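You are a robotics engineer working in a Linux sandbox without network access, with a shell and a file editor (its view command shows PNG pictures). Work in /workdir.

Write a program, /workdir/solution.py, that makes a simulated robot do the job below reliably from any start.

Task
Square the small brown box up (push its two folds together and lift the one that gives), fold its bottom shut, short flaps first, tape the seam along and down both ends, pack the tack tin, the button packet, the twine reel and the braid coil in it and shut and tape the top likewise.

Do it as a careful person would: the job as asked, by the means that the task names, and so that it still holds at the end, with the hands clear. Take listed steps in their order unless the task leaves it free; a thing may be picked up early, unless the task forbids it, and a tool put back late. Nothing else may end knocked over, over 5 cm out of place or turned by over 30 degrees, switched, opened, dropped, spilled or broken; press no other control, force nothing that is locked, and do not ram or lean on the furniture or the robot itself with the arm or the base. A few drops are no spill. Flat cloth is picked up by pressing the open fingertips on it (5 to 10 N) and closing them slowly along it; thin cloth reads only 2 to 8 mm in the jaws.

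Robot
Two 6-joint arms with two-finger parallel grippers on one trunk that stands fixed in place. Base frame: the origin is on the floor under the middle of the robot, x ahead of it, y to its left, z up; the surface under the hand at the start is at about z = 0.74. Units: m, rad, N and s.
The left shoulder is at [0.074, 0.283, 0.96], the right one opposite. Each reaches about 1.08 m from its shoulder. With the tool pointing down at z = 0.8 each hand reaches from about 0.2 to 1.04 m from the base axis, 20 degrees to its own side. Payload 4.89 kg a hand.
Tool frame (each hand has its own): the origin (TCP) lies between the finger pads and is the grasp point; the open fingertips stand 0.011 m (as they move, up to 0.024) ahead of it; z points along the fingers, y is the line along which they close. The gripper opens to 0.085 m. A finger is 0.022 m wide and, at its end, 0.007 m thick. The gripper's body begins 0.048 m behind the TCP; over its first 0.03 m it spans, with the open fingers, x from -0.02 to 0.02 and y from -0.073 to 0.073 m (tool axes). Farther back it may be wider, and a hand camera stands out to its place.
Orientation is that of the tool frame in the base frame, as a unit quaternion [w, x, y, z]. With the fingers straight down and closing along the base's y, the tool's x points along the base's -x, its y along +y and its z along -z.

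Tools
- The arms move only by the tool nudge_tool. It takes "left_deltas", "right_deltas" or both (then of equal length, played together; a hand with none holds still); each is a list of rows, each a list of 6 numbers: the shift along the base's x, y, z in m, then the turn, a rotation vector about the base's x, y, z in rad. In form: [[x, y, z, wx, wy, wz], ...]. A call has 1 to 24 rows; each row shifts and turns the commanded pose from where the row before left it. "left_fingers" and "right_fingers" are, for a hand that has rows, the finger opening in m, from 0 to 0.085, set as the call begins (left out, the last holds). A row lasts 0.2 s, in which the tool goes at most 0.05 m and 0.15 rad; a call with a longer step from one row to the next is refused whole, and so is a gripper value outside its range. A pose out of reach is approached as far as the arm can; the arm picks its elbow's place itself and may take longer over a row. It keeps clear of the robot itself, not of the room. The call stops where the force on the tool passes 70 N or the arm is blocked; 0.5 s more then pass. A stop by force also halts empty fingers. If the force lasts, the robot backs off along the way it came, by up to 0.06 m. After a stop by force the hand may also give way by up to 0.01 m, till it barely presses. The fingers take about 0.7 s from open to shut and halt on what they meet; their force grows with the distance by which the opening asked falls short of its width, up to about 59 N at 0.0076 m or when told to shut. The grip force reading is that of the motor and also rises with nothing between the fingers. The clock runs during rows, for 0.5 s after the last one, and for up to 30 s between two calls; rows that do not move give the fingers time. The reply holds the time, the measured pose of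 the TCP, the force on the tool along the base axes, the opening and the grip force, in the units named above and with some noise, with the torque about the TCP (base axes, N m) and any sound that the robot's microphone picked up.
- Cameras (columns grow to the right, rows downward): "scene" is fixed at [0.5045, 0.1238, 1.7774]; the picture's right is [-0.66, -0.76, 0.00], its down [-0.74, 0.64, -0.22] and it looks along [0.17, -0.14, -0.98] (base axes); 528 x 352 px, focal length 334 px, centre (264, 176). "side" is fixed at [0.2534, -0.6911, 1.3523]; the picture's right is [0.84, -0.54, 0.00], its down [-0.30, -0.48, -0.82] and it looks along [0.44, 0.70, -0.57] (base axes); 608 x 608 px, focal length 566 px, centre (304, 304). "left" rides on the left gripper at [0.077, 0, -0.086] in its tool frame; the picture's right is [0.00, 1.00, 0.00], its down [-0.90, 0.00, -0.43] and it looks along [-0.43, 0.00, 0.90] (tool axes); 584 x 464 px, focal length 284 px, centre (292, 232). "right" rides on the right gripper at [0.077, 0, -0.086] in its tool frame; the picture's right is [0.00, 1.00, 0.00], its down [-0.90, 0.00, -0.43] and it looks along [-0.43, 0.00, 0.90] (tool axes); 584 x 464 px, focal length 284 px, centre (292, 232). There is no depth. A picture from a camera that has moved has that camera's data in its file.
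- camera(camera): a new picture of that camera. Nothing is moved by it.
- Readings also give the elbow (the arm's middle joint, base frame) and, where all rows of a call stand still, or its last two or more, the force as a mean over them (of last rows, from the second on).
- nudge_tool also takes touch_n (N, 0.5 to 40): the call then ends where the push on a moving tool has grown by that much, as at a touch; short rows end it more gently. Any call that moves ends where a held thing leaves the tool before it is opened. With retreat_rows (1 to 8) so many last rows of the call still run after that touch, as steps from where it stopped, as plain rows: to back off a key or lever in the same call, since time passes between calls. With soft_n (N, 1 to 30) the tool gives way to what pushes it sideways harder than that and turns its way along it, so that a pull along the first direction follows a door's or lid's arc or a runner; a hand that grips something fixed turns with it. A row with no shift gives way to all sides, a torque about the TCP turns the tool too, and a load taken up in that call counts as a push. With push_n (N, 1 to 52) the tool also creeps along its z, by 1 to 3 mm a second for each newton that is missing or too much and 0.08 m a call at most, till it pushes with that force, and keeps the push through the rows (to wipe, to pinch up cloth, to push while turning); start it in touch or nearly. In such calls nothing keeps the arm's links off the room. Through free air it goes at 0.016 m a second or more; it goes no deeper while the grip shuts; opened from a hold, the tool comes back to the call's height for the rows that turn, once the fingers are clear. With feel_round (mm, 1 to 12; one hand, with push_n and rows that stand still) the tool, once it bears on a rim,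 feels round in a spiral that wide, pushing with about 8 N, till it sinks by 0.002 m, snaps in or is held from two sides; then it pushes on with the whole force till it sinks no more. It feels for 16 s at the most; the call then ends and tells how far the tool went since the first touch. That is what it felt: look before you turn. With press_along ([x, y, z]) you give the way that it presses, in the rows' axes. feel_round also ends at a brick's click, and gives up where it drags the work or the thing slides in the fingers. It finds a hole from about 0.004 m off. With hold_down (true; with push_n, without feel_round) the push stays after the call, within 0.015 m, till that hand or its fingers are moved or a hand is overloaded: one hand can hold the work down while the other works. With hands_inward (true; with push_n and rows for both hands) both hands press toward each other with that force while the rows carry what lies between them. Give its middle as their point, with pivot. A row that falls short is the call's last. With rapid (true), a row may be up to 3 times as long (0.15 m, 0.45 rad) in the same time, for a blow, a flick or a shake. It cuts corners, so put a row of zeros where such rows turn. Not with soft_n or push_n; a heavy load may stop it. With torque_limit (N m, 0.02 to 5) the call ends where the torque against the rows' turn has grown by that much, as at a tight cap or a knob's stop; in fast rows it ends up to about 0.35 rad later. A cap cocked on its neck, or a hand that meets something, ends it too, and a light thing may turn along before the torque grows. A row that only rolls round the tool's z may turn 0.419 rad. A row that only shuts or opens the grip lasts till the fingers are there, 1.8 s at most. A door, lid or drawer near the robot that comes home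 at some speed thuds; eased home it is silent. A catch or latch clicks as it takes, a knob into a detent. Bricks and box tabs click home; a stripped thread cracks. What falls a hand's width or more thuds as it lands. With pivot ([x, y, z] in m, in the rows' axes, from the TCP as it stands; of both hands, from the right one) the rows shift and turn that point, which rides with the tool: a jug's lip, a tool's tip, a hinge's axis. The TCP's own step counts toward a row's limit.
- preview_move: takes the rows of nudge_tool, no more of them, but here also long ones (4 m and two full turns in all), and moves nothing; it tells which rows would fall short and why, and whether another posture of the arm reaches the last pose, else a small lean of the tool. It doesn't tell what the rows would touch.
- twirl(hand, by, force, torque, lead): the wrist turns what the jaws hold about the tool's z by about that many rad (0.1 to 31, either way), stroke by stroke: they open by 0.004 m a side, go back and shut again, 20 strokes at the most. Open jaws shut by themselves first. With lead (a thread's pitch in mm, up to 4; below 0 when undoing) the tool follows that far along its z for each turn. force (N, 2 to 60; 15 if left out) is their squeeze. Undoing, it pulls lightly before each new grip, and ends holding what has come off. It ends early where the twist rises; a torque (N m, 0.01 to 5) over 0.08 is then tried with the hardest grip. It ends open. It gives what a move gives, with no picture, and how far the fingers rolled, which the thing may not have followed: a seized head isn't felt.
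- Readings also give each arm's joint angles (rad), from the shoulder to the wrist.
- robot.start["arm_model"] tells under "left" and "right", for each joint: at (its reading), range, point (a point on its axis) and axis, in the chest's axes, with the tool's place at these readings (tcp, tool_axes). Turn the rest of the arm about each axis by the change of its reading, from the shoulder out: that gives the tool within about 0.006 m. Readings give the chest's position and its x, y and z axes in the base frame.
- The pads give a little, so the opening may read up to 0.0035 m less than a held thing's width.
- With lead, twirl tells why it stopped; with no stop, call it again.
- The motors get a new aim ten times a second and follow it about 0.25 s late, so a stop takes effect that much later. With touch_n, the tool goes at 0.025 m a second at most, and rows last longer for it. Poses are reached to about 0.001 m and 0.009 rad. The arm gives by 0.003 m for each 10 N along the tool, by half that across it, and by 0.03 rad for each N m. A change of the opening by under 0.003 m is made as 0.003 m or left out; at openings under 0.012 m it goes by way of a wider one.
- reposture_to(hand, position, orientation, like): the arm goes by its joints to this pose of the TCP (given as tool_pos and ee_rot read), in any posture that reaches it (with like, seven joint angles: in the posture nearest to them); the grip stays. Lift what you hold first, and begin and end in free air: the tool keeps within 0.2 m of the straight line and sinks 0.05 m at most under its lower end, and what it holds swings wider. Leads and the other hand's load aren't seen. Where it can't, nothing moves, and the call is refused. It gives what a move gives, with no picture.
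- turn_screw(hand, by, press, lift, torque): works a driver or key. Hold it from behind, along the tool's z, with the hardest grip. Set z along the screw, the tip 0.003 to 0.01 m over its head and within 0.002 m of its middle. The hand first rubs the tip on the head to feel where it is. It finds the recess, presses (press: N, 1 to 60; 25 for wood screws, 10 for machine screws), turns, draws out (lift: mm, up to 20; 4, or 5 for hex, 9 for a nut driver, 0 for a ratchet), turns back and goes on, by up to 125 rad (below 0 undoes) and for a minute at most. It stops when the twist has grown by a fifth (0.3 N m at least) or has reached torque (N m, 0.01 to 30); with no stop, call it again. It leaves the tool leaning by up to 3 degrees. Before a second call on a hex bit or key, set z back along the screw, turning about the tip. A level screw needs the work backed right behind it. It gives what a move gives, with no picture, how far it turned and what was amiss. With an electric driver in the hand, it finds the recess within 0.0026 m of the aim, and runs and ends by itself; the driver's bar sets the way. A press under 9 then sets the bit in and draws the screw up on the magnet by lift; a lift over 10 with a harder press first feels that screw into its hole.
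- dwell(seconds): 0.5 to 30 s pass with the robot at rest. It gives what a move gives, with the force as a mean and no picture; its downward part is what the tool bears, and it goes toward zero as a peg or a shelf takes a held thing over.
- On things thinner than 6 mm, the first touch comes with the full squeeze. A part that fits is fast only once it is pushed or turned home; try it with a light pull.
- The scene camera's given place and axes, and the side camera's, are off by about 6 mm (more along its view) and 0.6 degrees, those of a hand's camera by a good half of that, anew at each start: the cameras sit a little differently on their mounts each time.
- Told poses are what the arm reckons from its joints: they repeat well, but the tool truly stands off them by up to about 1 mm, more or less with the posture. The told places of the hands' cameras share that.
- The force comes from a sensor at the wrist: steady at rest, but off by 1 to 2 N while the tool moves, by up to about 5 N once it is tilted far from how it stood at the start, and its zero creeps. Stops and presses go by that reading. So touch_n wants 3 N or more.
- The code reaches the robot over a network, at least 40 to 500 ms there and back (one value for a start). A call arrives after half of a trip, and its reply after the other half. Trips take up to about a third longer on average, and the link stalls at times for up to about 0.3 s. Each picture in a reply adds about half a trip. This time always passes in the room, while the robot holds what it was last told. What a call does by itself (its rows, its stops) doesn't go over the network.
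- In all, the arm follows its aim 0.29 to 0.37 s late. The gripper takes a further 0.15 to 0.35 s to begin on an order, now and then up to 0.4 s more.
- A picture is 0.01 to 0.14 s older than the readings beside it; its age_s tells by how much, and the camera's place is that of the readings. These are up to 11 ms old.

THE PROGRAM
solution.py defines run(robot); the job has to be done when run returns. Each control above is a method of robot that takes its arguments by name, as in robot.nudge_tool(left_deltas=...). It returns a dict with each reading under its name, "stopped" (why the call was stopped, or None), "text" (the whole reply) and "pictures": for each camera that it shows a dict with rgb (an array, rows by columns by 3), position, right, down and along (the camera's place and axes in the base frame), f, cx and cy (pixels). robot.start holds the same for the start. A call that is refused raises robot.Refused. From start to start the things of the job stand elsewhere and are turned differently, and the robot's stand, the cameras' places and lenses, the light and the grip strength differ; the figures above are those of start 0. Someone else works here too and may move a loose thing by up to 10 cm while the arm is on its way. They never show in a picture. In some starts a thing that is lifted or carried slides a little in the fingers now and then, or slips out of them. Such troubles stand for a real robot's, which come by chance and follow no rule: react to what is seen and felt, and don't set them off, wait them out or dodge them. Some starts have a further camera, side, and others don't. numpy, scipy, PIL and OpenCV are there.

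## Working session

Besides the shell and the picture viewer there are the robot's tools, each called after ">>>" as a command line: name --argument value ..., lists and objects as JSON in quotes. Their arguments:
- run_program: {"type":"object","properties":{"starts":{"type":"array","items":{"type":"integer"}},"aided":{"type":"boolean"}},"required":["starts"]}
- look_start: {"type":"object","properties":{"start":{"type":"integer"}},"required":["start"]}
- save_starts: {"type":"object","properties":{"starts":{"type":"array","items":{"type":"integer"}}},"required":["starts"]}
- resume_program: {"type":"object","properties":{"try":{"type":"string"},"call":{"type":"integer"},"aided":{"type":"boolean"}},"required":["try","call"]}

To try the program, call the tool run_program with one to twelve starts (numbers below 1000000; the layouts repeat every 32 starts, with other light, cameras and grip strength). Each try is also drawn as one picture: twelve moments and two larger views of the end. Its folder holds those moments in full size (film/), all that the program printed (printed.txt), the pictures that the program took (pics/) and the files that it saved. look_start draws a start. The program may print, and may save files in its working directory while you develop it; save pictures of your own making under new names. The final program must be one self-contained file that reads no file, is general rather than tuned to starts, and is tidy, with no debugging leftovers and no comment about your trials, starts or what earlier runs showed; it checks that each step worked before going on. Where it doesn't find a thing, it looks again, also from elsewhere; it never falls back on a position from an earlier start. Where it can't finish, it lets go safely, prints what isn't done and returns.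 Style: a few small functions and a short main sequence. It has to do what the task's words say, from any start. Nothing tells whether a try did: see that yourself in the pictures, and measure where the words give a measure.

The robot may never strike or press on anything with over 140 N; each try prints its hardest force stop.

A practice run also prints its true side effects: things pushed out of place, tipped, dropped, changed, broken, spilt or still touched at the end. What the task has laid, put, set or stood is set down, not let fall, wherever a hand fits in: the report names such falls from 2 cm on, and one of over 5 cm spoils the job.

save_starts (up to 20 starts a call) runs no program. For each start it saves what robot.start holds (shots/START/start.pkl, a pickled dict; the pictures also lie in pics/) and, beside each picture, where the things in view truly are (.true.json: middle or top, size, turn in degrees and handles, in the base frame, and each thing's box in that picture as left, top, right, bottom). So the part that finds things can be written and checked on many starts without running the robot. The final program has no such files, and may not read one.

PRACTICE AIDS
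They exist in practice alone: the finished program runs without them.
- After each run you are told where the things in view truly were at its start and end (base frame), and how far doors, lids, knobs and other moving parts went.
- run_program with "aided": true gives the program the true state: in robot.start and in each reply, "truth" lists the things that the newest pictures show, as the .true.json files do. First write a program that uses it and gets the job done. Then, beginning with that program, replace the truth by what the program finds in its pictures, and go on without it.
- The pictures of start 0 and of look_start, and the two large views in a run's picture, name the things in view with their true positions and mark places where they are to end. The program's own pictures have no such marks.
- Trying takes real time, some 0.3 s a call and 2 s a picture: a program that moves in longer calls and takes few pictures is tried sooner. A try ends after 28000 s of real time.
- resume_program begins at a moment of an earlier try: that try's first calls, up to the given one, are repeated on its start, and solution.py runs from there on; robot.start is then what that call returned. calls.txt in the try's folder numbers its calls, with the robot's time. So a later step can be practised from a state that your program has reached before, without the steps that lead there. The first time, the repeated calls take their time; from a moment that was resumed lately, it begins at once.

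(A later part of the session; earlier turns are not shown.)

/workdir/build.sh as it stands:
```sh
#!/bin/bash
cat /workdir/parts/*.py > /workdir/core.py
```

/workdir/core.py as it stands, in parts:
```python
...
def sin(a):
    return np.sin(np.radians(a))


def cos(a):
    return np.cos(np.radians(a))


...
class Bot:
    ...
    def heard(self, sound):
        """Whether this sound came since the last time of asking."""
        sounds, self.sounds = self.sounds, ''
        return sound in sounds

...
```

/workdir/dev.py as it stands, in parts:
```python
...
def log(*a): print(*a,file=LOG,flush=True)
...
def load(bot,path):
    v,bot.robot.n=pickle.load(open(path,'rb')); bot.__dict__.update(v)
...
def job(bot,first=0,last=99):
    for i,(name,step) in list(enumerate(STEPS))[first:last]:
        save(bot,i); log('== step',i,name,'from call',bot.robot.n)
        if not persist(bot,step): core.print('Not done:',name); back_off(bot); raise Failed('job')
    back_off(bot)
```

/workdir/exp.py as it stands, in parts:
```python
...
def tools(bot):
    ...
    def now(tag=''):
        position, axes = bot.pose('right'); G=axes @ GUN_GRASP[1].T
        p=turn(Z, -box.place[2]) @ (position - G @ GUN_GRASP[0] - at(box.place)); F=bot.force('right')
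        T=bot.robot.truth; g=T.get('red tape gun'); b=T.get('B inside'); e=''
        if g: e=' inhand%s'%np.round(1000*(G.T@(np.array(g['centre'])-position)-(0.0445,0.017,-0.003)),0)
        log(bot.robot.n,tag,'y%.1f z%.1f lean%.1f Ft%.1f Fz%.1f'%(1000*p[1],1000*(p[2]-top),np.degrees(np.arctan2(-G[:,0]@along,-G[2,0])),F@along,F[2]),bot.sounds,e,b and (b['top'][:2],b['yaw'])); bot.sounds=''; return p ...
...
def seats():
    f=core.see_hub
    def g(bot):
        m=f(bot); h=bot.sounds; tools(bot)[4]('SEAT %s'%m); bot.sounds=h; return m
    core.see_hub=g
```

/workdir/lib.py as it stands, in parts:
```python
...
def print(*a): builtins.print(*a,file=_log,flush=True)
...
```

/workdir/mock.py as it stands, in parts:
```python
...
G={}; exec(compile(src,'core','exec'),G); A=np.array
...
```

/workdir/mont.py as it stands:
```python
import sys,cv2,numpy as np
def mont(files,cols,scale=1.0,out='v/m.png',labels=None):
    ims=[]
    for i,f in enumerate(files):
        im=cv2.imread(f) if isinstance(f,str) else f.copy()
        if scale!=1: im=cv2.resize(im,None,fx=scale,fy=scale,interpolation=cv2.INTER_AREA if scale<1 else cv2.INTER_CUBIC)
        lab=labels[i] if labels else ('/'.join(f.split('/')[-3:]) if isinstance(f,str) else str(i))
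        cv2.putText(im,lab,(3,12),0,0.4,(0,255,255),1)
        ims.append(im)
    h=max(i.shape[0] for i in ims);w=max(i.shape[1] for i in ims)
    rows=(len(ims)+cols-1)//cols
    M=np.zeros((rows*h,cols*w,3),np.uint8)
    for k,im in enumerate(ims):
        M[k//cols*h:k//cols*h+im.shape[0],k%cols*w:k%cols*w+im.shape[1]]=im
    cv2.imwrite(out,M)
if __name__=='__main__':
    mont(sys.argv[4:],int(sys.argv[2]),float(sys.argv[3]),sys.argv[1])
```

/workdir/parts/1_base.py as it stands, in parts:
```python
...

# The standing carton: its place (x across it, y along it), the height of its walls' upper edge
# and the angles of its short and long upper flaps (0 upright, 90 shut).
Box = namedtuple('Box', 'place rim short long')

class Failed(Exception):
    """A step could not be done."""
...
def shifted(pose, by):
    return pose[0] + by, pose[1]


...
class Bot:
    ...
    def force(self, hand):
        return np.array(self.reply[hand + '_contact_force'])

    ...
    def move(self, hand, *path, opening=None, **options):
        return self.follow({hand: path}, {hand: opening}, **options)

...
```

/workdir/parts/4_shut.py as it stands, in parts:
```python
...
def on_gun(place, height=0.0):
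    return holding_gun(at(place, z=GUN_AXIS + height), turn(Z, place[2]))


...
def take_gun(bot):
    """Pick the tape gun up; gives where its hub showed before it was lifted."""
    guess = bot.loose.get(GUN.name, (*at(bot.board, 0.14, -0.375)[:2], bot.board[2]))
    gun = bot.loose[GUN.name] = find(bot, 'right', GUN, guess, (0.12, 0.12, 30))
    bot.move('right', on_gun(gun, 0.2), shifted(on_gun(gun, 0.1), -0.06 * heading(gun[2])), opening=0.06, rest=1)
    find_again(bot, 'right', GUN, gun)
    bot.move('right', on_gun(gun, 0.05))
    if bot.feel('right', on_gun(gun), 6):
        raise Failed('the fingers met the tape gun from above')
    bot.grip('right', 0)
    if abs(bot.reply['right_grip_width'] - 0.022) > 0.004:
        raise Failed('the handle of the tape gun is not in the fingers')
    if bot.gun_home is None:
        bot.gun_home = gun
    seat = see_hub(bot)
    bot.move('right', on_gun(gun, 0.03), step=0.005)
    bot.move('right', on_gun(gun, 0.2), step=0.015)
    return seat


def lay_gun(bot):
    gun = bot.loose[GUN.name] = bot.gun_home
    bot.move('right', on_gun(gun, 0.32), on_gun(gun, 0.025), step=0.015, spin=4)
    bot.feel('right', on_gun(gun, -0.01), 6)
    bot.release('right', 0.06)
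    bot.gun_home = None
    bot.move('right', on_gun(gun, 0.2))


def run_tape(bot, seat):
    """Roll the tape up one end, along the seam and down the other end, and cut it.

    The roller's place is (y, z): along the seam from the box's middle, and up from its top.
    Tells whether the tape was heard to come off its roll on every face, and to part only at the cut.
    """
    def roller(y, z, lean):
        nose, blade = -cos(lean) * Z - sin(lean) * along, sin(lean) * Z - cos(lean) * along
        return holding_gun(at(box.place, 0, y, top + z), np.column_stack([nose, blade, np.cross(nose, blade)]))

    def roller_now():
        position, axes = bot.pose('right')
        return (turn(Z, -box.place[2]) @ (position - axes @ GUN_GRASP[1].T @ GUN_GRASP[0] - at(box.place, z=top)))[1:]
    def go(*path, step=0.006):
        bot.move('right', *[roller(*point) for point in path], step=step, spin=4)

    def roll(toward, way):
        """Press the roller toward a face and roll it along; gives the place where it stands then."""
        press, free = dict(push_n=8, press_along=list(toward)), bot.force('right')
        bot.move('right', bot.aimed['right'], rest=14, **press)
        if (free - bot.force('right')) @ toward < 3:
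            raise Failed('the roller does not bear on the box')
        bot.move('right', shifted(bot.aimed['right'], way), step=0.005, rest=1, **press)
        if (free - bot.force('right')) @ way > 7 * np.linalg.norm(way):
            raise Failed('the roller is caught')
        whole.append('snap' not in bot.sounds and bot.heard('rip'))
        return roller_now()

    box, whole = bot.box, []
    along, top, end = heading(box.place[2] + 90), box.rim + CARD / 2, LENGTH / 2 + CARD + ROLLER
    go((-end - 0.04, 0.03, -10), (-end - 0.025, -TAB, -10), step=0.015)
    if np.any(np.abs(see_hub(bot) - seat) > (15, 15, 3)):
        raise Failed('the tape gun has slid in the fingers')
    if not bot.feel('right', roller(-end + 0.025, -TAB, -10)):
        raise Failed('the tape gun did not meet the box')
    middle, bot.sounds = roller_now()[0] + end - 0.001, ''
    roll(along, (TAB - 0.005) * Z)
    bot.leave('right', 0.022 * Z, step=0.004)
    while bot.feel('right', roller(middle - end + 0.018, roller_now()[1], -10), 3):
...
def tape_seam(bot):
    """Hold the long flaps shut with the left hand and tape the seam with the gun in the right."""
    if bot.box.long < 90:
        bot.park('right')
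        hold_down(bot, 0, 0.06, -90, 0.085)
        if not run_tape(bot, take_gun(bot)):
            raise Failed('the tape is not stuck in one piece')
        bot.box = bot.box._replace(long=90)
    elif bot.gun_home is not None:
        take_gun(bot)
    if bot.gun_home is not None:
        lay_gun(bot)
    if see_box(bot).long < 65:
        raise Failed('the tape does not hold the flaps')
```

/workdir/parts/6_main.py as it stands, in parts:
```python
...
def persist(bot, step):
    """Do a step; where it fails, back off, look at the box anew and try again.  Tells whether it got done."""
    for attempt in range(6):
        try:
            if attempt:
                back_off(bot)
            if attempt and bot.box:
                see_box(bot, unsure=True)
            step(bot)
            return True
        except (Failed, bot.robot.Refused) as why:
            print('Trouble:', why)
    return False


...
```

```bash
cd /workdir && sed -n '84,94p;141,159p;206,211p;264,269p' runs/046*/log.txt | cut -c1-150; python3 - <<'E'
import pickle
T=pickle.load(open('/workdir/runs/046_start6/truths.pkl','rb'))
for i in list(range(78,85))+list(range(136,143)):
    for x in T[i]:
        if 'gun' in x['name']: print(i+80,x['centre'],x['yaw'],x['tilt'])
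E
```

```text
152 t429 run_tape:829 |r [.555 -.107 1.043] F[-5 5 -4] gun[.595 -.125 1.03]/-30/90
153 t432 run_tape:829 |r [.556 -.107 .999] F[-5 7 -4] HEARD rip gun[.595 -.126 .986]/-30/90
154 t434 run_tape:832 |r [.581 -.122 1.02] F[-6 6 -4] HEARD snap gun[.618 -.139 .999]/-31/89
155 t436 run_tape:835 |r [.556 -.108 1.021] F[-2 4 -4] gun[.593 -.125 1.]/-31/89
156 t438 run_tape:836 |r [.553 -.106 1.145] F[-2 4 -5] gun[.59 -.124 1.124]/-31/89
157 t440 run_tape:837 |l [.77 -.149 .988] F[0 0 0]
158 t444 run_tape:838 |l [.52 .44 1.109] F[0 1 -1]
159 t449 run_tape:839 |r [.794 -.239 1.16] F[-3 3 -4] gun[.811 -.246 1.117]/-126/89
160 t455 lay_gun:768 |r [.795 -.393 1.133] F[-1 3 -2] gun[.773 -.37 1.101]/118/56
161 t461 lay_gun:768 |r [.795 -.546 1.107] F[0 1 -3] gun[.815 -.507 1.101]/42/15
162 t464 lay_gun:768 |r [.794 -.615 1.095] F[1 0 1] HEARD thud STOP stopped in row 11 (right hand): the held thing left the tool; the commanded pose i
203 t575 run_tape:826 |r [.571 -.117 1.058] F[-1 4 4] HEARD rip, rip, rip gun[.61 -.136 1.049]/-30/90
204 t577 run_tape:827 |r [.552 -.106 1.056] F[-2 4 -4] gun[.591 -.124 1.044]/-30/90
205 t579 run_tape:828 |r [.55 -.105 1.042] F[-2 4 -5] gun[.59 -.124 1.03]/-30/90
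206 t583 run_tape:829 |r [.555 -.107 1.041] F[-5 6 -6] gun[.594 -.127 1.029]/-30/90
207 t585 run_tape:829 |r [.556 -.108 .997] F[-4 6 -5] gun[.594 -.127 .985]/-30/90
208 t588 run_tape:832 |r [.581 -.122 1.019] F[-6 6 -4] HEARD snap gun[.617 -.14 .999]/-30/90
209 t589 run_tape:835 |r [.556 -.109 1.02] F[-2 4 -4] gun[.592 -.126 1.]/-30/90
210 t592 run_tape:836 |r [.554 -.107 1.145] F[-2 4 -4] gun[.591 -.124 1.125]/-30/90
211 t594 run_tape:837 |l [.77 -.15 .989] F[0 0 -1]
212 t598 run_tape:838 |l [.52 .44 1.109] F[0 0 -1]
213 t603 run_tape:839 |r [.796 -.24 1.16] F[-3 4 -3] gun[.812 -.247 1.118]/-150/89
!! Trouble: the tape is not stuck in one piece
214 t606 back_off:1005 |r [.795 -.24 1.26] F[-3 4 -4] gun[.811 -.247 1.218]/-159/89
215 t607 back_off:1005 |l [.52 .439 1.139] F[0 0 0]
216 t608 back_off:1009 |l [.52 .44 1.149] F[0 0 0]
217 t609 back_off:1010 |l [.52 .441 1.11] F[0 0 0]
218 t615 lay_gun:768 |r [.796 -.394 1.195] F[-1 2 -3] gun[.774 -.372 1.163]/117/56
219 t620 lay_gun:768 |r [.796 -.547 1.13] F[0 1 -2] gun[.815 -.509 1.123]/41/15
220 t626 lay_gun:768 |r [.796 -.618 .909] F[0 0 1] HEARD thud STOP stopped in row 24 (right hand): the held thing left the tool; the commanded pose is
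261 t734 run_tape:826 |r [.654 -.164 1.06] F[-2 4 4] gun[.694 -.182 1.049]/-28/90
262 t739 run_tape:826 |r [.569 -.118 1.058] F[-1 3 2] HEARD rip, rip, rip gun[.609 -.137 1.048]/-29/90
263 t741 run_tape:827 |r [.55 -.107 1.056] F[-2 4 -5] gun[.589 -.125 1.044]/-30/90
264 t743 run_tape:828 |r [.549 -.106 1.042] F[-2 4 -4] gun[.589 -.124 1.03]/-30/90
265 t747 run_tape:829 |r [.555 -.109 1.042] F[-4 6 -5] gun[.594 -.127 1.03]/-30/90
!! Trouble: the roller does not bear on the box
313 t886 run_tape:826 |r [.654 -.163 1.062] F[-3 5 3] gun[.697 -.182 1.05]/-29/90
314 t890 run_tape:826 |r [.567 -.118 1.059] F[0 3 3] HEARD rip, rip, rip gun[.609 -.137 1.048]/-29/90
315 t893 run_tape:827 |r [.548 -.107 1.057] F[-2 4 -5] gun[.589 -.126 1.043]/-29/89
316 t894 run_tape:828 |r [.548 -.106 1.044] F[-2 4 -5] gun[.589 -.126 1.031]/-29/89
317 t898 run_tape:829 |r [.552 -.109 1.043] F[-4 5 -5] gun[.594 -.128 1.029]/-30/89
!! Trouble: the roller does not bear on the box
158 [0.59, -0.124, 1.125] -31.0 89
159 [0.811, -0.246, 1.117] -126.0 89
160 [0.773, -0.37, 1.101] 118.0 56
161 [0.815, -0.507, 1.101] 42.0 15
162 [0.836, -0.591, 0.775] 12.0 0
163 [0.836, -0.591, 0.775] 12.0 0
164 [0.836, -0.591, 0.775] 12.0 0
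216 [0.811, -0.247, 1.218] -159.0 89
217 [0.811, -0.247, 1.218] -159.0 89
218 [0.774, -0.372, 1.163] 117.0 56
219 [0.815, -0.509, 1.123] 41.0 15
220 [0.833, -0.606, 0.775] -4.0 0
221 [0.833, -0.606, 0.775] -4.0 0
222 [0.833, -0.606, 0.775] -4.0 0
```

```bash
cd /workdir
python3 - <<'E'
p='parts/1_base.py'; s=open(p).read()
s=s.replace('''# The standing carton: its place (x across it, y along it), the height of its walls' upper edge
# and the angles of its short and long upper flaps (0 upright, 90 shut).
Box = namedtuple('Box', 'place rim short long')''','''# The standing carton: its place (x across it, y along it), the height of its walls' upper edge,
# the angles of its short and long upper flaps (0 upright, 90 shut) and whether they are taped.
Box = namedtuple('Box', 'place rim short long taped', defaults=(False,))''')
open(p,'w').write(s)
p='parts/4_shut.py'; s=open(p).read()
s=s.replace('''    bot.move('right', on_gun(gun, 0.2), step=0.015)
    return seat''','''    return seat''')
s=s.replace('''    bot.move('right', on_gun(gun, 0.32), on_gun(gun, 0.025), step=0.015, spin=4)''','''    height = min(bot.aimed['right'][0][2] - on_gun(gun)[0][2], 0.32)
    bot.move('right', on_gun(gun, height), on_gun(gun, 0.025), step=0.015, spin=4)''')
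s=s.replace('''        press, free = dict(push_n=8, press_along=list(toward)), bot.force('right')
''','''        free = bot.force('right')
        press = dict(push_n=np.clip(8 - free[:2] @ toward[:2], 4, 15), press_along=list(toward))
''')
s=s.replace('''    go((-end - 0.04, 0.03, -10),''','''    bot.move('right', shifted(bot.aimed['right'], 0.17 * Z), step=0.015)
    go((-end - 0.04, 0.03, -10),''')
s=s.replace("if bot.box.long < 90:","if not bot.box.taped:").replace("bot.box._replace(long=90)","bot.box._replace(long=90, taped=True)")
s=s.replace('''< 65:
        raise Failed('the tape does''','''< 65:
        bot.box = bot.box._replace(taped=False)
        raise Failed('the tape does''')
open(p,'w').write(s)
E
sed -i 's/for attempt in range(6)/for attempt in range(8)/' parts/6_main.py; ./build.sh; sed -n 55,90p mock.py
```

```text
        if shape.name=='flat box' and first: first.pop(); g[:3]=flat; r.flat=flat
        if shape.name=='flat box': g[:3]=flat
        if shape.name in items: g=items.pop(shape.name)
        B=shape.model(*g)
        if shape.name=='box':
            r.pts=None
            if len(B)>1:
                bx=r.bot.box; P=[G['at'](bx.place,x,y,z) for x in np.linspace(-.074,.074,7) for y in np.linspace(-.104,.104,9) for z in np.linspace(0,bx.rim,9) if abs(x)>.07 or abs(y)>.1]
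                for b in B[1:]:
                    e=sorted([b[1]-b[0],b[2]-b[0],b[4]-b[0]],key=np.linalg.norm); P+=[b[0]+e[0]/2+e[1]*u+e[2]*v for u in np.linspace(0,1,6) for v in np.linspace(0,1,14)]
                r.pts=A(P)
        return g
    def mpic(bot,camera): r.bot=bot; r.t+=2
    G['fit']=mfit; G['picture']=mpic; r.Refused=KeyError
    try: G['run'](r)
    except G['Failed'] as e: print(i,'FAILED',e)
    return r
if __name__=='__main__':
    L=[int(a) for a in sys.argv[1:]] or range(32); W={}
    for i in L:
        r=run(i)
        for k,(v,x) in r.W.items():
            if v>0: W.setdefault(k,[]).append((round(v,3),i,x))
    print('calls',r.n,'time',r.t)
    for k,v in W.items(): print('%-38s %-6s n=%d'%(k[0],k[1],len(v)),' '.join('%.3f@%d%s'%(a,b,c and ':'+c) for a,b,c in sorted(v)[::-1][:3]))
```

>>> resume_program --try "037_start6" --call 79 --aided true

```text
start 6: the program ran to its end; ended at 1073 s after 341 calls; force stops 0; side effects: none; picture: runs/047_start6/film.png
truly, at the start (base frame, m): tack tin middle [0.803, -0.042, 0.761], turned 58.0 degrees; small brown box inside top [0.786, -0.238, 0.819], turned -106.0 degrees; button packet middle [0.831, 0.069, 0.761], turned -111.0 degrees; twine reel middle [0.957, -0.071, 0.765], turned 126.0 degrees; braid coil middle [0.966, 0.094, 0.758], turned -18.0 degrees; small brown box back bottom flap middle [0.706, -0.36, 0.757], turned to 0.0 degrees (shut 90.0, open 0.0); small brown box right bottom flap middle [0.701, -0.39, 0.75], turned to -0.0 degrees (shut 90.0, open 0.0); small brown box back wall middle [0.787, -0.384, 0.757], turned to 178.0 degrees (shut 90.0, open 0.0); small brown box right wall middle [0.778, -0.413, 0.75], turned to 2.0 degrees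 (shut 90.0, open 0.0); small brown box front bottom flap middle [0.746, -0.226, 0.748], turned to 0.0 degrees (shut 90.0, open 0.0); small brown box left bottom flap middle [0.758, -0.198, 0.754], turned to 0.0 degrees (shut 90.0, open 0.0); packing board middle [0.833, -0.282, 0.743], turned -90.0 degrees; small brown box left wall middle [0.834, -0.221, 0.754], turned to 2.0 degrees (shut 90.0, open 0.0); small brown box right top flap middle [0.855, -0.435, 0.75], turned to -0.0 degrees (shut 90.0, open 0.0); small brown box back top flap middle [0.867, -0.407, 0.757], turned to 0.0 degrees (shut 90.0, open 0.0)
truly, at the end (base frame, m): small brown box middle [0.724, -0.305, 0.796], turned 152.0 degrees; button packet middle [0.779, -0.207, 0.768], turned -29.0 degrees; twine reel middle [0.743, -0.269, 0.798], turned 94.0 degrees; braid coil middle [0.776, -0.208, 0.796], turned 118.0 degrees; small brown box front top flap middle [0.74, -0.273, 0.844], turned to 90.3 degrees (shut 90.0, open 0.0); small brown box right top flap middle [0.699, -0.209, 0.84], turned to 90.0 degrees (shut 90.0, open 0.0); small brown box right wall middle [0.667, -0.192, 0.796], turned to 89.1 degrees (shut 90.0, open 0.0); small brown box left top flap middle [0.815, -0.272, 0.84], turned to 90.0 degrees (shut 90.0, open 0.0); small brown box back top flap middle [0.773, -0.209, 0.844], turned to 90.3 degrees (shut 90.0, open 0.0); yellow air stapler hose coupler middle [0.606, 0.682, 0.762], turned -82.0 degrees; yellow air stapler magazine slide middle [0.715, 0.618, 0.762], slid to 0.0 (shut 0.0, open 0.11)
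truly, parts that move: small brown box back bottom flap turns from 90 (shut) to 0 (open) degrees: 0 at the start, 0 to 90.4 on the way, 90 at the end; small brown box right bottom flap turns from 90 (shut) to 0 (open) degrees: -0 at the start, -0 to 90.3 on the way, 89.7 at the end; small brown box back wall turns from 90 (shut) to 0 (open) degrees: 178 at the start, 90.8 to 178 on the way, 90.9 at the end; small brown box right wall turns from 90 (shut) to 0 (open) degrees: 2 at the start, 2 to 89.2 on the way, 89.1 at the end; small brown box front bottom flap turns from 90 (shut) to 0 (open) degrees: 0 at the start, 0 to 90.3 on the way, 90 at the end; small brown box left bottom flap turns from 90 (shut) to 0 (open) degrees: 0 at the start, 0 to 90.1 on the way, 89.7 at the end; small brown box left wall turns from 90 (shut) to 0 (open) degrees: 2 at the start, 2 to 89.2 on the way, 89.1 at the end; small brown box right top flap turns from 90 (shut) to 0 (open) degrees: -0 at the start, -0 to 145.7 on the way, 90 at the end
```

```bash
cd /workdir; grep 'FINE\|SEAT\|!!' runs/047*/log.txt | cut -d'(' -f1 | sed 's/inhand.*//' | cut -c1-90; python3 mont.py v/a.png 2 1 runs/047*/end0t.png runs/047*/end1t.png
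```

```text
92 SEAT [214  97 114] y-393.7 z-139.4 lean90.1 Ft1.2 Fz1.8   
98 SEAT [214  97 114] y-141.6 z-67.6 lean-9.9 Ft3.9 Fz-3.5   
342 SEAT [212  98 115] y-401.0 z-72.2 lean89.9 Ft-0.2 Fz0.1   
348 SEAT [212  98 115] y-142.3 z-64.5 lean-10.2 Ft3.3 Fz-3.5   
351 FINE y-114.2 z-62.4 lean-7.7 Ft-2.7 Fz-4.3 rip  
352 FINE y-113.9 z-58.3 lean-7.5 Ft-3.6 Fz-5.3   
353 FINE y-113.4 z-54.0 lean-7.5 Ft-3.9 Fz-4.7 snap, rip  
354 FINE y-113.5 z-50.1 lean-7.4 Ft-4.4 Fz-4.0   
355 FINE y-113.0 z-45.7 lean-7.3 Ft-4.1 Fz-5.1   
356 FINE y-112.8 z-40.9 lean-7.2 Ft-4.1 Fz-4.6 rip  
357 FINE y-112.8 z-37.2 lean-7.2 Ft-4.2 Fz-5.0   
358 FINE y-112.2 z-33.2 lean-7.2 Ft-4.6 Fz-5.4   
359 FINE y-112.2 z-28.9 lean-7.1 Ft-4.9 Fz-4.6   
360 FINE y-111.5 z-24.2 lean-7.1 Ft-4.9 Fz-4.1   
361 FINE y-111.2 z-20.3 lean-7.1 Ft-5.0 Fz-5.3 rip  
362 FINE y-110.8 z-15.7 lean-7.1 Ft-5.1 Fz-4.7   
363 FINE y-110.6 z-11.3 lean-7.3 Ft-4.7 Fz-4.8   
364 FINE y-110.4 z-6.2 lean-7.4 Ft-3.7 Fz-3.0   
381 FINE y112.4 z-20.4 lean51.3 Ft12.9 Fz-4.2 riprip  
382 FINE y112.1 z-23.6 lean51.4 Ft12.8 Fz-4.1   
383 FINE y111.5 z-28.4 lean51.3 Ft12.6 Fz-3.0   
384 FINE y111.5 z-32.0 lean51.3 Ft11.5 Fz-3.7   
385 FINE y111.1 z-36.0 lean51.3 Ft11.8 Fz-3.6   
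386 FINE y111.0 z-40.3 lean51.3 Ft12.9 Fz-4.1 rip  
387 FINE y111.0 z-44.3 lean51.3 Ft12.5 Fz-3.7   
388 FINE y111.0 z-48.6 lean51.2 Ft12.0 Fz-3.6 snap, rip  
389 FINE y110.9 z-52.3 lean51.3 Ft13.2 Fz-3.5   
390 FINE y110.8 z-56.5 lean51.2 Ft12.4 Fz-3.1   
391 FINE y110.1 z-60.0 lean51.3 Ft12.8 Fz-3.0 rip  
```

View /workdir/v/a.png

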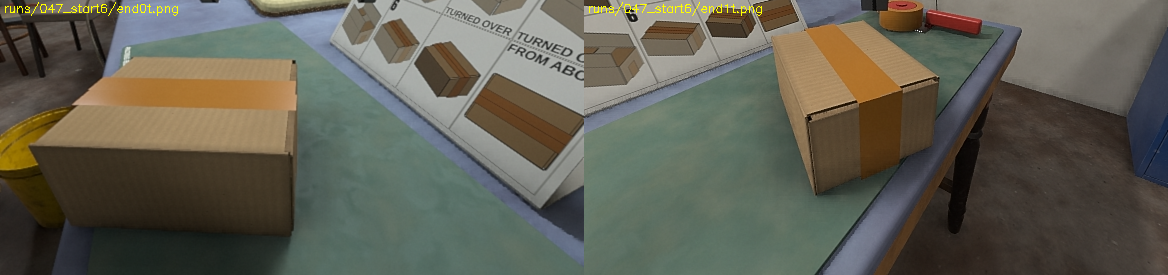

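```bash
cd /workdir
python3 - <<'E'
p='parts/4_shut.py'; s=open(p).read()
s=s.replace('''            raise Failed('the roller does not bear on the box')
''','''            raise Failed('the roller does not bear on the box')
        whole.append(not bot.heard('snap'))
''')
s=s.replace('''        whole.append('snap' not in bot.sounds and bot.heard('rip'))
''','''        on_end = not toward[2]  # there the tape may part where it meets that of the other seam
        whole.append((on_end or 'snap' not in bot.sounds) and bot.heard('rip'))
''')
s=s.replace("and to part only at the cut.","unbroken, and to part at the cut.").replace("on every face, unbroken","on every face, unbroken")
open(p,'w').write(s)
s=open('mock.py').read()
s=s.replace("G['fit']=mfit;","G['see_hub']=lambda bot:np.zeros(3); G['fit']=mfit;"); open('mock.py','w').write(s)
E
./build.sh; grep -n -A4 'def run_tape' core.py | tail -3
cat > solution.py <<'E'
import sys; sys.path.insert(0,'/workdir')
from exp import *
@guarded
def run(bot):
    seats(); job(bot)
E
cat > ev.py <<'E'
"""compact verdict for runs: python3 ev.py 048"""
import sys,glob,pickle,re,numpy as np
for d in sorted(glob.glob('/workdir/runs/%s*'%sys.argv[1])):
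    try: T=pickle.load(open(d+'/truths.pkl','rb'))
    except Exception as e: print(d,e); continue
    first,last={}, {}
    for t in T:
        for x in t: n=x['name'].replace('small brown box','B'); first.setdefault(n,x); last[n]=x
    L=open(d+'/log.txt').read().split('\n'); step=0; call=0; tr=[]
    for i,l in enumerate(L):
        if l.startswith('== step'): step=l.split()[2]
        if l.startswith('!!') or l.startswith('EXC'): tr.append('[s%s L%d]%s'%(step,i+1,l.replace('!! Trouble:','')[:60]))
    g0,g1=first.get('red tape gun'),last.get('red tape gun'); b=last['B inside']; s=''
    a=np.radians(b['yaw']); R=np.array([[np.cos(a),np.sin(a)],[-np.sin(a),np.cos(a)]])
    for n in('tack tin','button packet','twine reel','braid coil'):
        x=last.get(n)
        if x: s+=' %s%s/%d'%(n.split()[1],np.r_[R@(np.array(x['centre'][:2])-b['top'][:2]),x['centre'][2]-.746].__mul__(1000).round().astype(int),x['tilt'])
    q=[float(m) for l in L for m in re.findall(r' q=([\d.]+)',l) if 'NONE' not in l]
    print(d.split('/')[-1],'calls',len(T),'last step',step,s,'gun',g0 and np.round(1000*(np.array(g1['centre'])-g0['centre'])).astype(int),g0 and round(g1['yaw']-g0['yaw']),'box',b['top'][:2],b['yaw'])
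    for t in tr: print('    ',t)
E
python3 ev.py 047
```

```text
777-
778-    The roller's place is (y, z): along the seam from the box's middle, and up from its top.
779-    Tells whether the tape was heard to come off its roll on every face, unbroken, and to part at the cut.
047_start6 calls 341 last step 13  tin[-6 31 18]/0 packet[ -6 -34  22]/0 reel[-5 37 52]/0 coil[ -3 -32  50]/0 gun [8 3 0] 0 box [0.757, -0.234] 150.0
```

>>> run_program --starts '[0,3,8,21]' --aided true

```text
start 0: the program ran to its end; ended at 746 s after 287 calls; force stops 0; side effects: none; picture: runs/048_start0/film.png
truly, at the start (base frame, m): tack tin middle [0.752, 0.271, 0.759], turned 160.0 degrees; small brown box inside top [0.655, -0.17, 0.819], turned -85.0 degrees; button packet middle [0.626, 0.185, 0.761], turned -21.0 degrees; twine reel middle [0.867, 0.123, 0.765], turned 83.0 degrees; braid coil middle [0.79, 0.18, 0.758], turned -90.0 degrees; small brown box back wall middle [0.709, -0.306, 0.757], turned to 178.0 degrees (shut 90.0, open 0.0); small brown box back bottom flap middle [0.625, -0.313, 0.757], turned to 0.0 degrees (shut 90.0, open 0.0); small brown box right wall middle [0.711, -0.336, 0.75], turned to 2.0 degrees (shut 90.0, open 0.0); small brown box front bottom flap middle [0.614, -0.173, 0.748], turned to 0.0 degrees (shut 90.0, open 0.0); small brown box right bottom flap middle [0.631, -0.342, 0.75], turned to -0.0 degrees (shut 90.0, open 0.0); small brown box left wall middle [0.695, -0.136, 0.754], turned to 2.0 degrees (shut 90.0, open 0.0); packing board middle [0.73, -0.18, 0.743], turned -90.0 degrees; small brown box left bottom flap middle [0.615, -0.143, 0.754], turned to 0.0 degrees (shut 90.0, open 0.0);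 small brown box back top flap middle [0.792, -0.299, 0.757], turned to 0.0 degrees (shut 90.0, open 0.0); small brown box right top flap middle [0.791, -0.329, 0.75], turned to -0.0 degrees (shut 90.0, open 0.0); small brown box front top flap middle [0.781, -0.16, 0.748], turned to 0.0 degrees (shut 90.0, open 0.0)
truly, at the end (base frame, m): small brown box middle [0.643, -0.277, 0.796], turned 149.0 degrees; tack tin middle [0.752, 0.272, 0.759], turned 160.0 degrees; small brown box inside top [0.68, -0.215, 0.754], turned 149.0 degrees; button packet middle [0.626, 0.185, 0.761], turned -21.0 degrees; twine reel middle [0.867, 0.123, 0.765], turned 83.0 degrees; braid coil middle [0.79, 0.18, 0.758], turned -90.0 degrees; small brown box front top flap middle [0.629, -0.301, 0.865], turned to -53.5 degrees (shut 90.0, open 0.0); small brown box right top flap middle [0.592, -0.163, 0.876], turned to 0.2 degrees (shut 90.0, open 0.0); small brown box left top flap middle [0.768, -0.267, 0.876], turned to -1.1 degrees (shut 90.0, open 0.0); red tape gun middle [0.732, -0.503, 0.775], turned 0.0 degrees; small brown box right wall middle [0.592, -0.163, 0.796], turned to 89.5 degrees (shut 90.0, open 0.0); small brown box front bottom flap middle [0.661, -0.246, 0.748], turned to 90.2 degrees (shut 90.0, open 0.0); small brown box left wall middle [0.767, -0.266, 0.796], turned to 89.5 degrees (shut 90.0, open 0.0); small brown box back top flap middle [0.73, -0.128, 0.866], turned to -51.5 degrees (shut 90.0, open 0.0)
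truly, parts that move: small brown box back wall turns from 90 (shut) to 0 (open) degrees: 178 at the start, 45 to 178 on the way, 90.5 at the end; small brown box back bottom flap turns from 90 (shut) to 0 (open) degrees: 0 at the start, -1.8 to 90.3 on the way, 90.2 at the end; small brown box right wall turns from 90 (shut) to 0 (open) degrees: 2 at the start, 2 to 135 on the way, 89.5 at the end; small brown box front bottom flap turns from 90 (shut) to 0 (open) degrees: 0 at the start, 0 to 90.3 on the way, 90.2 at the end; small brown box right bottom flap turns from 90 (shut) to 0 (open) degrees: -0 at the start, -0 to 147.2 on the way, 89.9 at the end; small brown box left wall turns from 90 (shut) to 0 (open) degrees: 2 at the start, 2 to 135 on the way, 89.5 at the end; small brown box left bottom flap turns from 90 (shut) to 0 (open) degrees: 0 at the start, 0 to 145.3 on the way, 89.9 at the end; small brown box back top flap turns from 90 (shut) to 0 (open) degrees: 0 at the start, -89.6 to 0.7 on the way, -51.5 at the end
Trouble: the tack tin is no longer where it was seen
Trouble: the tack tin is no longer where it was seen
Trouble: the tack tin is no longer where it was seen
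Trouble: the tack tin is no longer where it was seen
Trouble: the tack tin is no longer where it was seen
Trouble: the tack tin is no longer where it was seen
Trouble: the tack tin is no longer where it was seen
Trouble: the tack tin is no longer where it was seen
Not done: pack the tack tin
EXC Failed('job')

start 3: the program ran to its end; ended at 1236 s after 428 calls; force stops 0; side effects: none; picture: runs/048_start3/film.png
truly, at the start (base frame, m): small brown box middle [0.875, -0.26, 0.748], turned -90.0 degrees; tack tin middle [0.844, 0.062, 0.761], turned 31.0 degrees; small brown box inside top [0.833, -0.26, 0.819], turned -90.0 degrees; button packet middle [0.718, 0.062, 0.761], turned 167.0 degrees; twine reel middle [1.024, -0.058, 0.765], turned 132.0 degrees; braid coil middle [0.997, 0.044, 0.758], turned -53.0 degrees; small brown box left bottom flap middle [0.795, -0.23, 0.754], turned to 0.0 degrees (shut 90.0, open 0.0); small brown box front bottom flap middle [0.791, -0.26, 0.748], turned to 0.0 degrees (shut 90.0, open 0.0); small brown box back bottom flap middle [0.791, -0.4, 0.757], turned to 0.0 degrees (shut 90.0, open 0.0)
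truly, at the end (base frame, m): small brown box middle [0.764, -0.343, 0.796], turned 149.0 degrees; tack tin middle [0.786, -0.306, 0.764], turned -11.0 degrees; small brown box inside top [0.801, -0.281, 0.754], turned 149.0 degrees; button packet middle [0.821, -0.251, 0.768], turned -30.0 degrees; twine reel middle [0.788, -0.307, 0.798], turned 91.0 degrees; braid coil middle [0.82, -0.252, 0.796], turned 86.0 degrees; small brown box front top flap middle [0.783, -0.312, 0.844], turned to 90.3 degrees (shut 90.0, open 0.0); small brown box right top flap middle [0.744, -0.246, 0.84], turned to 90.0 degrees (shut 90.0, open 0.0); small brown box right wall middle [0.713, -0.228, 0.796], turned to 88.9 degrees (shut 90.0, open 0.0); small brown box back top flap middle [0.817, -0.249, 0.844], turned to 90.3 degrees (shut 90.0, open 0.0); yellow air stapler magazine slide middle [0.765, 0.568, 0.762], slid to 0.0 (shut 0.0, open 0.11); small brown box left top flap middle [0.857, -0.315, 0.84], turned to 90.0 degrees (shut 90.0, open 0.0)
truly, parts that move: small brown box left bottom flap turns from 90 (shut) to 0 (open) degrees: 0 at the start, 0 to 143.9 on the way, 89.7 at the end; small brown box front bottom flap turns from 90 (shut) to 0 (open) degrees: 0 at the start, 0 to 90.3 on the way, 90 at the end; small brown box back bottom flap turns from 90 (shut) to 0 (open) degrees: 0 at the start, -2.1 to 90.3 on the way, 90 at the end; yellow air stapler magazine slide slides from 0 (shut) to 110 (open) mm: 0 at the start, 0 to 0 on the way, 0 at the end; small brown box back wall turns from 90 (shut) to 0 (open) degrees: 178 at the start, 45 to 178 on the way, 91.1 at the end; small brown box left wall turns from 90 (shut) to 0 (open) degrees: 2 at the start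, 2 to 135 on the way, 88.9 at the end; small brown box back top flap turns from 90 (shut) to 0 (open) degrees: 0 at the start, -89 to 90.3 on the way, 90.3 at the end; small brown box left top flap turns from 90 (shut) to 0 (open) degrees: 0 at the start, -5 to 145.2 on the way, 90 at the end
Trouble: it slipped out of the fingers
Trouble: the fingers met the braid coil from above
Trouble: it slipped out of the fingers

start 8: the program ran to its end; ended at 1079 s after 410 calls; force stops 0; side effects: none; picture: runs/048_start8/film.png
truly, at the start (base frame, m): small brown box middle [0.775, -0.21, 0.748], turned -90.0 degrees; tack tin middle [0.614, 0.051, 0.761], turned 121.0 degrees; small brown box inside top [0.733, -0.21, 0.819], turned -90.0 degrees; button packet middle [0.752, 0.176, 0.759], turned -169.0 degrees; twine reel middle [0.918, 0.019, 0.765], turned -82.0 degrees; braid coil middle [0.848, 0.101, 0.758], turned 42.0 degrees; small brown box back bottom flap middle [0.691, -0.35, 0.757], turned to 0.0 degrees (shut 90.0, open 0.0); small brown box front bottom flap middle [0.691, -0.21, 0.748], turned to 0.0 degrees (shut 90.0, open 0.0); small brown box left bottom flap middle [0.695, -0.18, 0.754], turned to 0.0 degrees (shut 90.0, open 0.0); small brown box right bottom flap middle [0.695, -0.38, 0.75], turned to -0.0 degrees (shut 90.0, open 0.0); small brown box back wall middle [0.775, -0.35, 0.757], turned to 178.0 degrees (shut 90.0, open 0.0); small brown box left wall middle [0.775, -0.18, 0.754], turned to 2.0 degrees (shut 90.0, open 0.0); packing board middle [0.78, -0.28, 0.743], turned -90.0 degrees; small brown box right wall middle [0.775, -0.38, 0.75], turned to 2.0 degrees (shut 90.0, open 0.0)
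truly, at the end (base frame, m): small brown box middle [0.669, -0.29, 0.796], turned 149.0 degrees; tack tin middle [0.689, -0.254, 0.764], turned 88.0 degrees; small brown box inside top [0.706, -0.228, 0.754], turned 149.0 degrees; button packet middle [0.726, -0.198, 0.768], turned -30.0 degrees; twine reel middle [0.686, -0.256, 0.798], turned -128.0 degrees; braid coil middle [0.724, -0.199, 0.796], turned 176.0 degrees; small brown box front top flap middle [0.687, -0.259, 0.844], turned to 90.3 degrees (shut 90.0, open 0.0); small brown box right top flap middle [0.649, -0.193, 0.84], turned to 90.0 degrees (shut 90.0, open 0.0); small brown box left top flap middle [0.761, -0.262, 0.84], turned to 90.0 degrees (shut 90.0, open 0.0); small brown box back top flap middle [0.722, -0.196, 0.844], turned to 90.3 degrees (shut 90.0, open 0.0); yellow air stapler magazine slide middle [0.665, 0.618, 0.762], slid to 0.0 (shut 0.0, open 0.11); small brown box right wall middle [0.618, -0.175, 0.796], turned to 88.7 degrees (shut 90.0, open 0.0); yellow air stapler hose coupler middle [0.556, 0.682, 0.762], turned -82.0 degrees; small brown box front bottom flap middle [0.687, -0.259, 0.748], turned to 90.0 degrees (shut 90.0, open 0.0); small brown box left wall middle [0.792, -0.28, 0.796], turned to 88.7 degrees (shut 90.0, open 0.0)
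truly, parts that move: small brown box back bottom flap turns from 90 (shut) to 0 (open) degrees: 0 at the start, -1.9 to 90.3 on the way, 90 at the end; small brown box front bottom flap turns from 90 (shut) to 0 (open) degrees: 0 at the start, 0 to 90.3 on the way, 90 at the end; small brown box left bottom flap turns from 90 (shut) to 0 (open) degrees: 0 at the start, 0 to 146.3 on the way, 89.7 at the end; small brown box right bottom flap turns from 90 (shut) to 0 (open) degrees: -0 at the start, -0 to 145.9 on the way, 89.7 at the end; small brown box back wall turns from 90 (shut) to 0 (open) degrees: 178 at the start, 45 to 178 on the way, 91.3 at the end; small brown box left wall turns from 90 (shut) to 0 (open) degrees: 2 at the start, 2 to 135 on the way, 88.7 at the end; small brown box right wall turns from 90 (shut) to 0 (open) degrees: 2 at the start, 2 to 135 on the way, 88.7 at the end; yellow air stapler magazine slide slides from 0 (shut) to 110 (open) mm: 0 at the start, 0 to 0 on the way, 0 at the end
Trouble: the button packet is not in the fingers
Trouble: it slipped out of the fingers

start 21: the program ran to its end; ended at 668 s after 293 calls; force stops 0; side effects: none; picture: runs/048_start21/film.png
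truly, at the start (base frame, m): small brown box middle [0.719, -0.166, 0.748], turned -89.0 degrees; tack tin middle [0.749, 0.218, 0.759], turned -105.0 degrees; small brown box inside top [0.676, -0.167, 0.819], turned -89.0 degrees; button packet middle [0.624, 0.036, 0.761], turned -65.0 degrees; twine reel middle [0.871, 0.046, 0.765], turned 36.0 degrees; braid coil middle [0.781, 0.124, 0.758], turned -89.0 degrees; small brown box back bottom flap middle [0.636, -0.307, 0.757], turned to 0.0 degrees (shut 90.0, open 0.0); small brown box front bottom flap middle [0.635, -0.167, 0.748], turned to 0.0 degrees (shut 90.0, open 0.0); small brown box back wall middle [0.72, -0.306, 0.757], turned to 178.0 degrees (shut 90.0, open 0.0); small brown box left bottom flap middle [0.638, -0.137, 0.754], turned to 0.0 degrees (shut 90.0, open 0.0); packing board middle [0.724, -0.236, 0.743], turned -89.0 degrees; small brown box left wall middle [0.718, -0.136, 0.754], turned to 2.0 degrees (shut 90.0, open 0.0); small brown box back top flap middle [0.804, -0.306, 0.757], turned to 0.0 degrees (shut 90.0, open 0.0); small brown box front top flap middle [0.802, -0.166, 0.748], turned to 0.0 degrees (shut 90.0, open 0.0); small brown box left top flap middle [0.798, -0.136, 0.754], turned to 0.0 degrees (shut 90.0, open 0.0); loose thread middle [0.817, 0.474, 0.741]
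truly, at the end (base frame, m): small brown box middle [0.641, -0.336, 0.796], turned 149.0 degrees; tack tin middle [0.749, 0.219, 0.759], turned -105.0 degrees; small brown box inside top [0.678, -0.274, 0.754], turned 149.0 degrees; button packet middle [0.624, 0.036, 0.761], turned -65.0 degrees; twine reel middle [0.871, 0.046, 0.765], turned 36.0 degrees; braid coil middle [0.781, 0.124, 0.758], turned -89.0 degrees; small brown box front top flap middle [0.626, -0.361, 0.865], turned to -53.6 degrees (shut 90.0, open 0.0); small brown box right top flap middle [0.59, -0.222, 0.876], turned to 0.0 degrees (shut 90.0, open 0.0); small brown box left top flap middle [0.765, -0.327, 0.876], turned to -0.9 degrees (shut 90.0, open 0.0); small brown box right wall middle [0.59, -0.221, 0.796], turned to 89.4 degrees (shut 90.0, open 0.0); small brown box back top flap middle [0.728, -0.188, 0.866], turned to -51.5 degrees (shut 90.0, open 0.0); small brown box front bottom flap middle [0.659, -0.305, 0.748], turned to 90.2 degrees (shut 90.0, open 0.0); small brown box left wall middle [0.765, -0.327, 0.796], turned to 89.4 degrees (shut 90.0, open 0.0); small brown box right bottom flap middle [0.621, -0.24, 0.752], turned to 89.9 degrees (shut 90.0, open 0.0); red tape gun middle [0.73, -0.559, 0.775], turned 0.0 degrees; yellow air stapler magazine slide middle [0.615, 0.668, 0.762], slid to 0.0 (shut 0.0, open 0.11)
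truly, parts that move: small brown box back bottom flap turns from 90 (shut) to 0 (open) degrees: 0 at the start, -1.8 to 90.3 on the way, 90.2 at the end; small brown box front bottom flap turns from 90 (shut) to 0 (open) degrees: 0 at the start, 0 to 90.3 on the way, 90.2 at the end; small brown box back wall turns from 90 (shut) to 0 (open) degrees: 178 at the start, 45 to 178 on the way, 90.6 at the end; small brown box left bottom flap turns from 90 (shut) to 0 (open) degrees: 0 at the start, 0 to 146.1 on the way, 89.9 at the end; small brown box left wall turns from 90 (shut) to 0 (open) degrees: 2 at the start, 2 to 135 on the way, 89.4 at the end; small brown box back top flap turns from 90 (shut) to 0 (open) degrees: 0 at the start, -89.6 to 1.3 on the way, -51.5 at the end; small brown box front top flap turns from 90 (shut) to 0 (open) degrees: 0 at the start, -93.2 to 2.5 on the way, -53.6 at the end; small brown box left top flap turns from 90 (shut) to 0 (open) degrees: 0 at the start, -4.7 to 0.5 on the way, -0.9 at the end
Trouble: the tack tin is not to be seen
Trouble: the tack tin is not to be seen
Trouble: the tack tin is not to be seen
Trouble: the tack tin is not to be seen
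Trouble: the tack tin is not to be seen
Trouble: the tack tin is not to be seen
Trouble: the tack tin is not to be seen
Trouble: the tack tin is not to be seen
Not done: open the top
EXC Failed('job')
```

```bash
cd /workdir; python3 ev.py 048 | uniq | cut -c1-200 | awk '!s[substr($0,15)]++'; grep -h 'FIT.*\(tin\|packet\|reel\|coil\)' runs/048_start0/log.txt | head -12;  grep -h 'FIT.*\(tin\|packet\|reel\|coil\)' runs/048_start21/log.txt | head -8; cat cls.py
```

```text
048_start0 calls 287 last step 8  tin[ 189 -455   13]/10 packet[ 252 -315   15]/0 reel[  14 -386   19]/0 coil[ 109 -395   12]/0 gun [4 2 0] 0 box [0.68, -0.215] 149.0
     [s8 L232] the tack tin is no longer where it was seen
     [s8 L352]!! Not done: pack the tack tin
     [s8 L359]EXC Failed('job')
048_start21 calls 293 last step 7  tin[ 193 -459   13]/9 packet[ 206 -238   15]/0 reel[  -1 -374   19]/0 coil[ 117 -394   12]/0 gun [4 2 0] -1 box [0.678, -0.274] 149.0
     [s7 L209] the tack tin is not to be seen
     [s7 L364]!! Not done: open the top
048_start3 calls 428 last step 13  tin[ 0 29 18]/0 packet[ -2 -36  22]/0 reel[-2 29 52]/0 coil[ -1 -35  50]/0 gun [4 2 0] -1 box [0.801, -0.281] 149.0
     [s11 L324] it slipped out of the fingers
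     [s11 L344] the fingers met the braid coil from above
048_start8 calls 410 last step 13  tin[ 1 31 18]/0 packet[ -2 -36  22]/0 reel[ 3 34 52]/0 coil[  0 -34  50]/0 gun [ 6 -1  0] 0 box [0.706, -0.228] 149.0
     [s9 L248] the button packet is not in the fingers
     [s9 L275] it slipped out of the fingers
   FIT20 button packet [0.627, 0.187, -19.875] q=0.76 err[1 2]
   FIT21 button packet [0.628, 0.185, -21.281] q=0.56 err[2 0]
   FIT22 tack tin [0.957, -0.148, -0.188] q=0.35 err[ 205 -420] NONE
   FIT23 tack tin [0.754, 0.271, -0.188] q=0.54 err[ 2 -1]
   FIT24 tack tin [0.755, 0.273, -0.188] q=0.68 err[3 1]
   FIT25 twine reel [0.87, 0.122, -0.188] q=0.93 err[ 3 -1]
   FIT26 twine reel [0.868, 0.122, -0.188] q=0.95 err[ 1 -1]
   FIT27 braid coil [0.794, 0.181, -0.188] q=0.93 err[4 1]
   FIT28 braid coil [0.793, 0.18, -0.188] q=0.94 err[3 0]
   FIT29 tack tin [0.752, 0.271, -0.188] q=0.54 err[ 0 -1]
   FIT30 tack tin [0.749, 0.264, -0.188] q=0.34 err[-3 -8] NONE
   FIT32 tack tin [0.754, 0.272, -0.188] q=0.53 err[2 0]
   FIT19 button packet [0.625, 0.037, -65.969] q=0.77 err[1 1]
   FIT20 button packet [0.625, 0.036, -64.562] q=0.60 err[1 0]
   FIT21 tack tin [0.951, -0.176, 0.125] q=0.36 err[ 202 -395] NONE
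   FIT22 tack tin [0.953, -0.18, 0.125] q=0.34 err[ 204 -399] NONE
   FIT23 tack tin [0.951, -0.169, 0.125] q=0.42 err[ 202 -388] NONE
   FIT25 button packet [0.625, 0.036, -65.266] q=0.60 err[1 0]
   FIT26 tack tin [0.95, -0.176, 0.125] q=0.36 err[ 201 -395] NONE
   FIT27 tack tin [0.953, -0.178, 0.125] q=0.35 err[ 204 -397] NONE
import sys,pickle,numpy as np,cv2
import core
from core import *
COL={'board':(0,160,0),'table':(200,150,150),'floor':(60,60,90),'yellow':(0,255,255),'card':(60,130,200),'red':(0,0,255),'orange':(0,120,255),'blue':(255,0,0),'white':(255,255,255),'black':(0,0,0)}
class R:
    def __init__(s,pic): s.pic=pic
    def camera(s,camera): return {'pictures':{camera:s.pic}}
class B: pass
def reload(path):
    pic,name,guess,spread,hidden,p,t,box=pickle.load(open(path,'rb'))
    b=B(); b.robot=R(pic); b.board=pic['board']
    return picture(b,'scene'),name,guess,spread,hidden,p,t,box
if __name__=='__main__':
    out=[]
    for f in sys.argv[1:]:
        pic=reload(f)[0]
        c=sum(pic['shares'][k][...,None]*np.float32(v) for k,v in COL.items())
        out.append(np.hstack([pic['rgb'][:,:,::-1],c.astype(np.uint8)]))
    cv2.imwrite('v/a.png',np.vstack(out))
```

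```bash
cd /workdir && python3 cls.py runs/048_start0/fit{22,30}.pkl runs/048_start21/fit{21,22}.pkl
```

```text
(no output)
```

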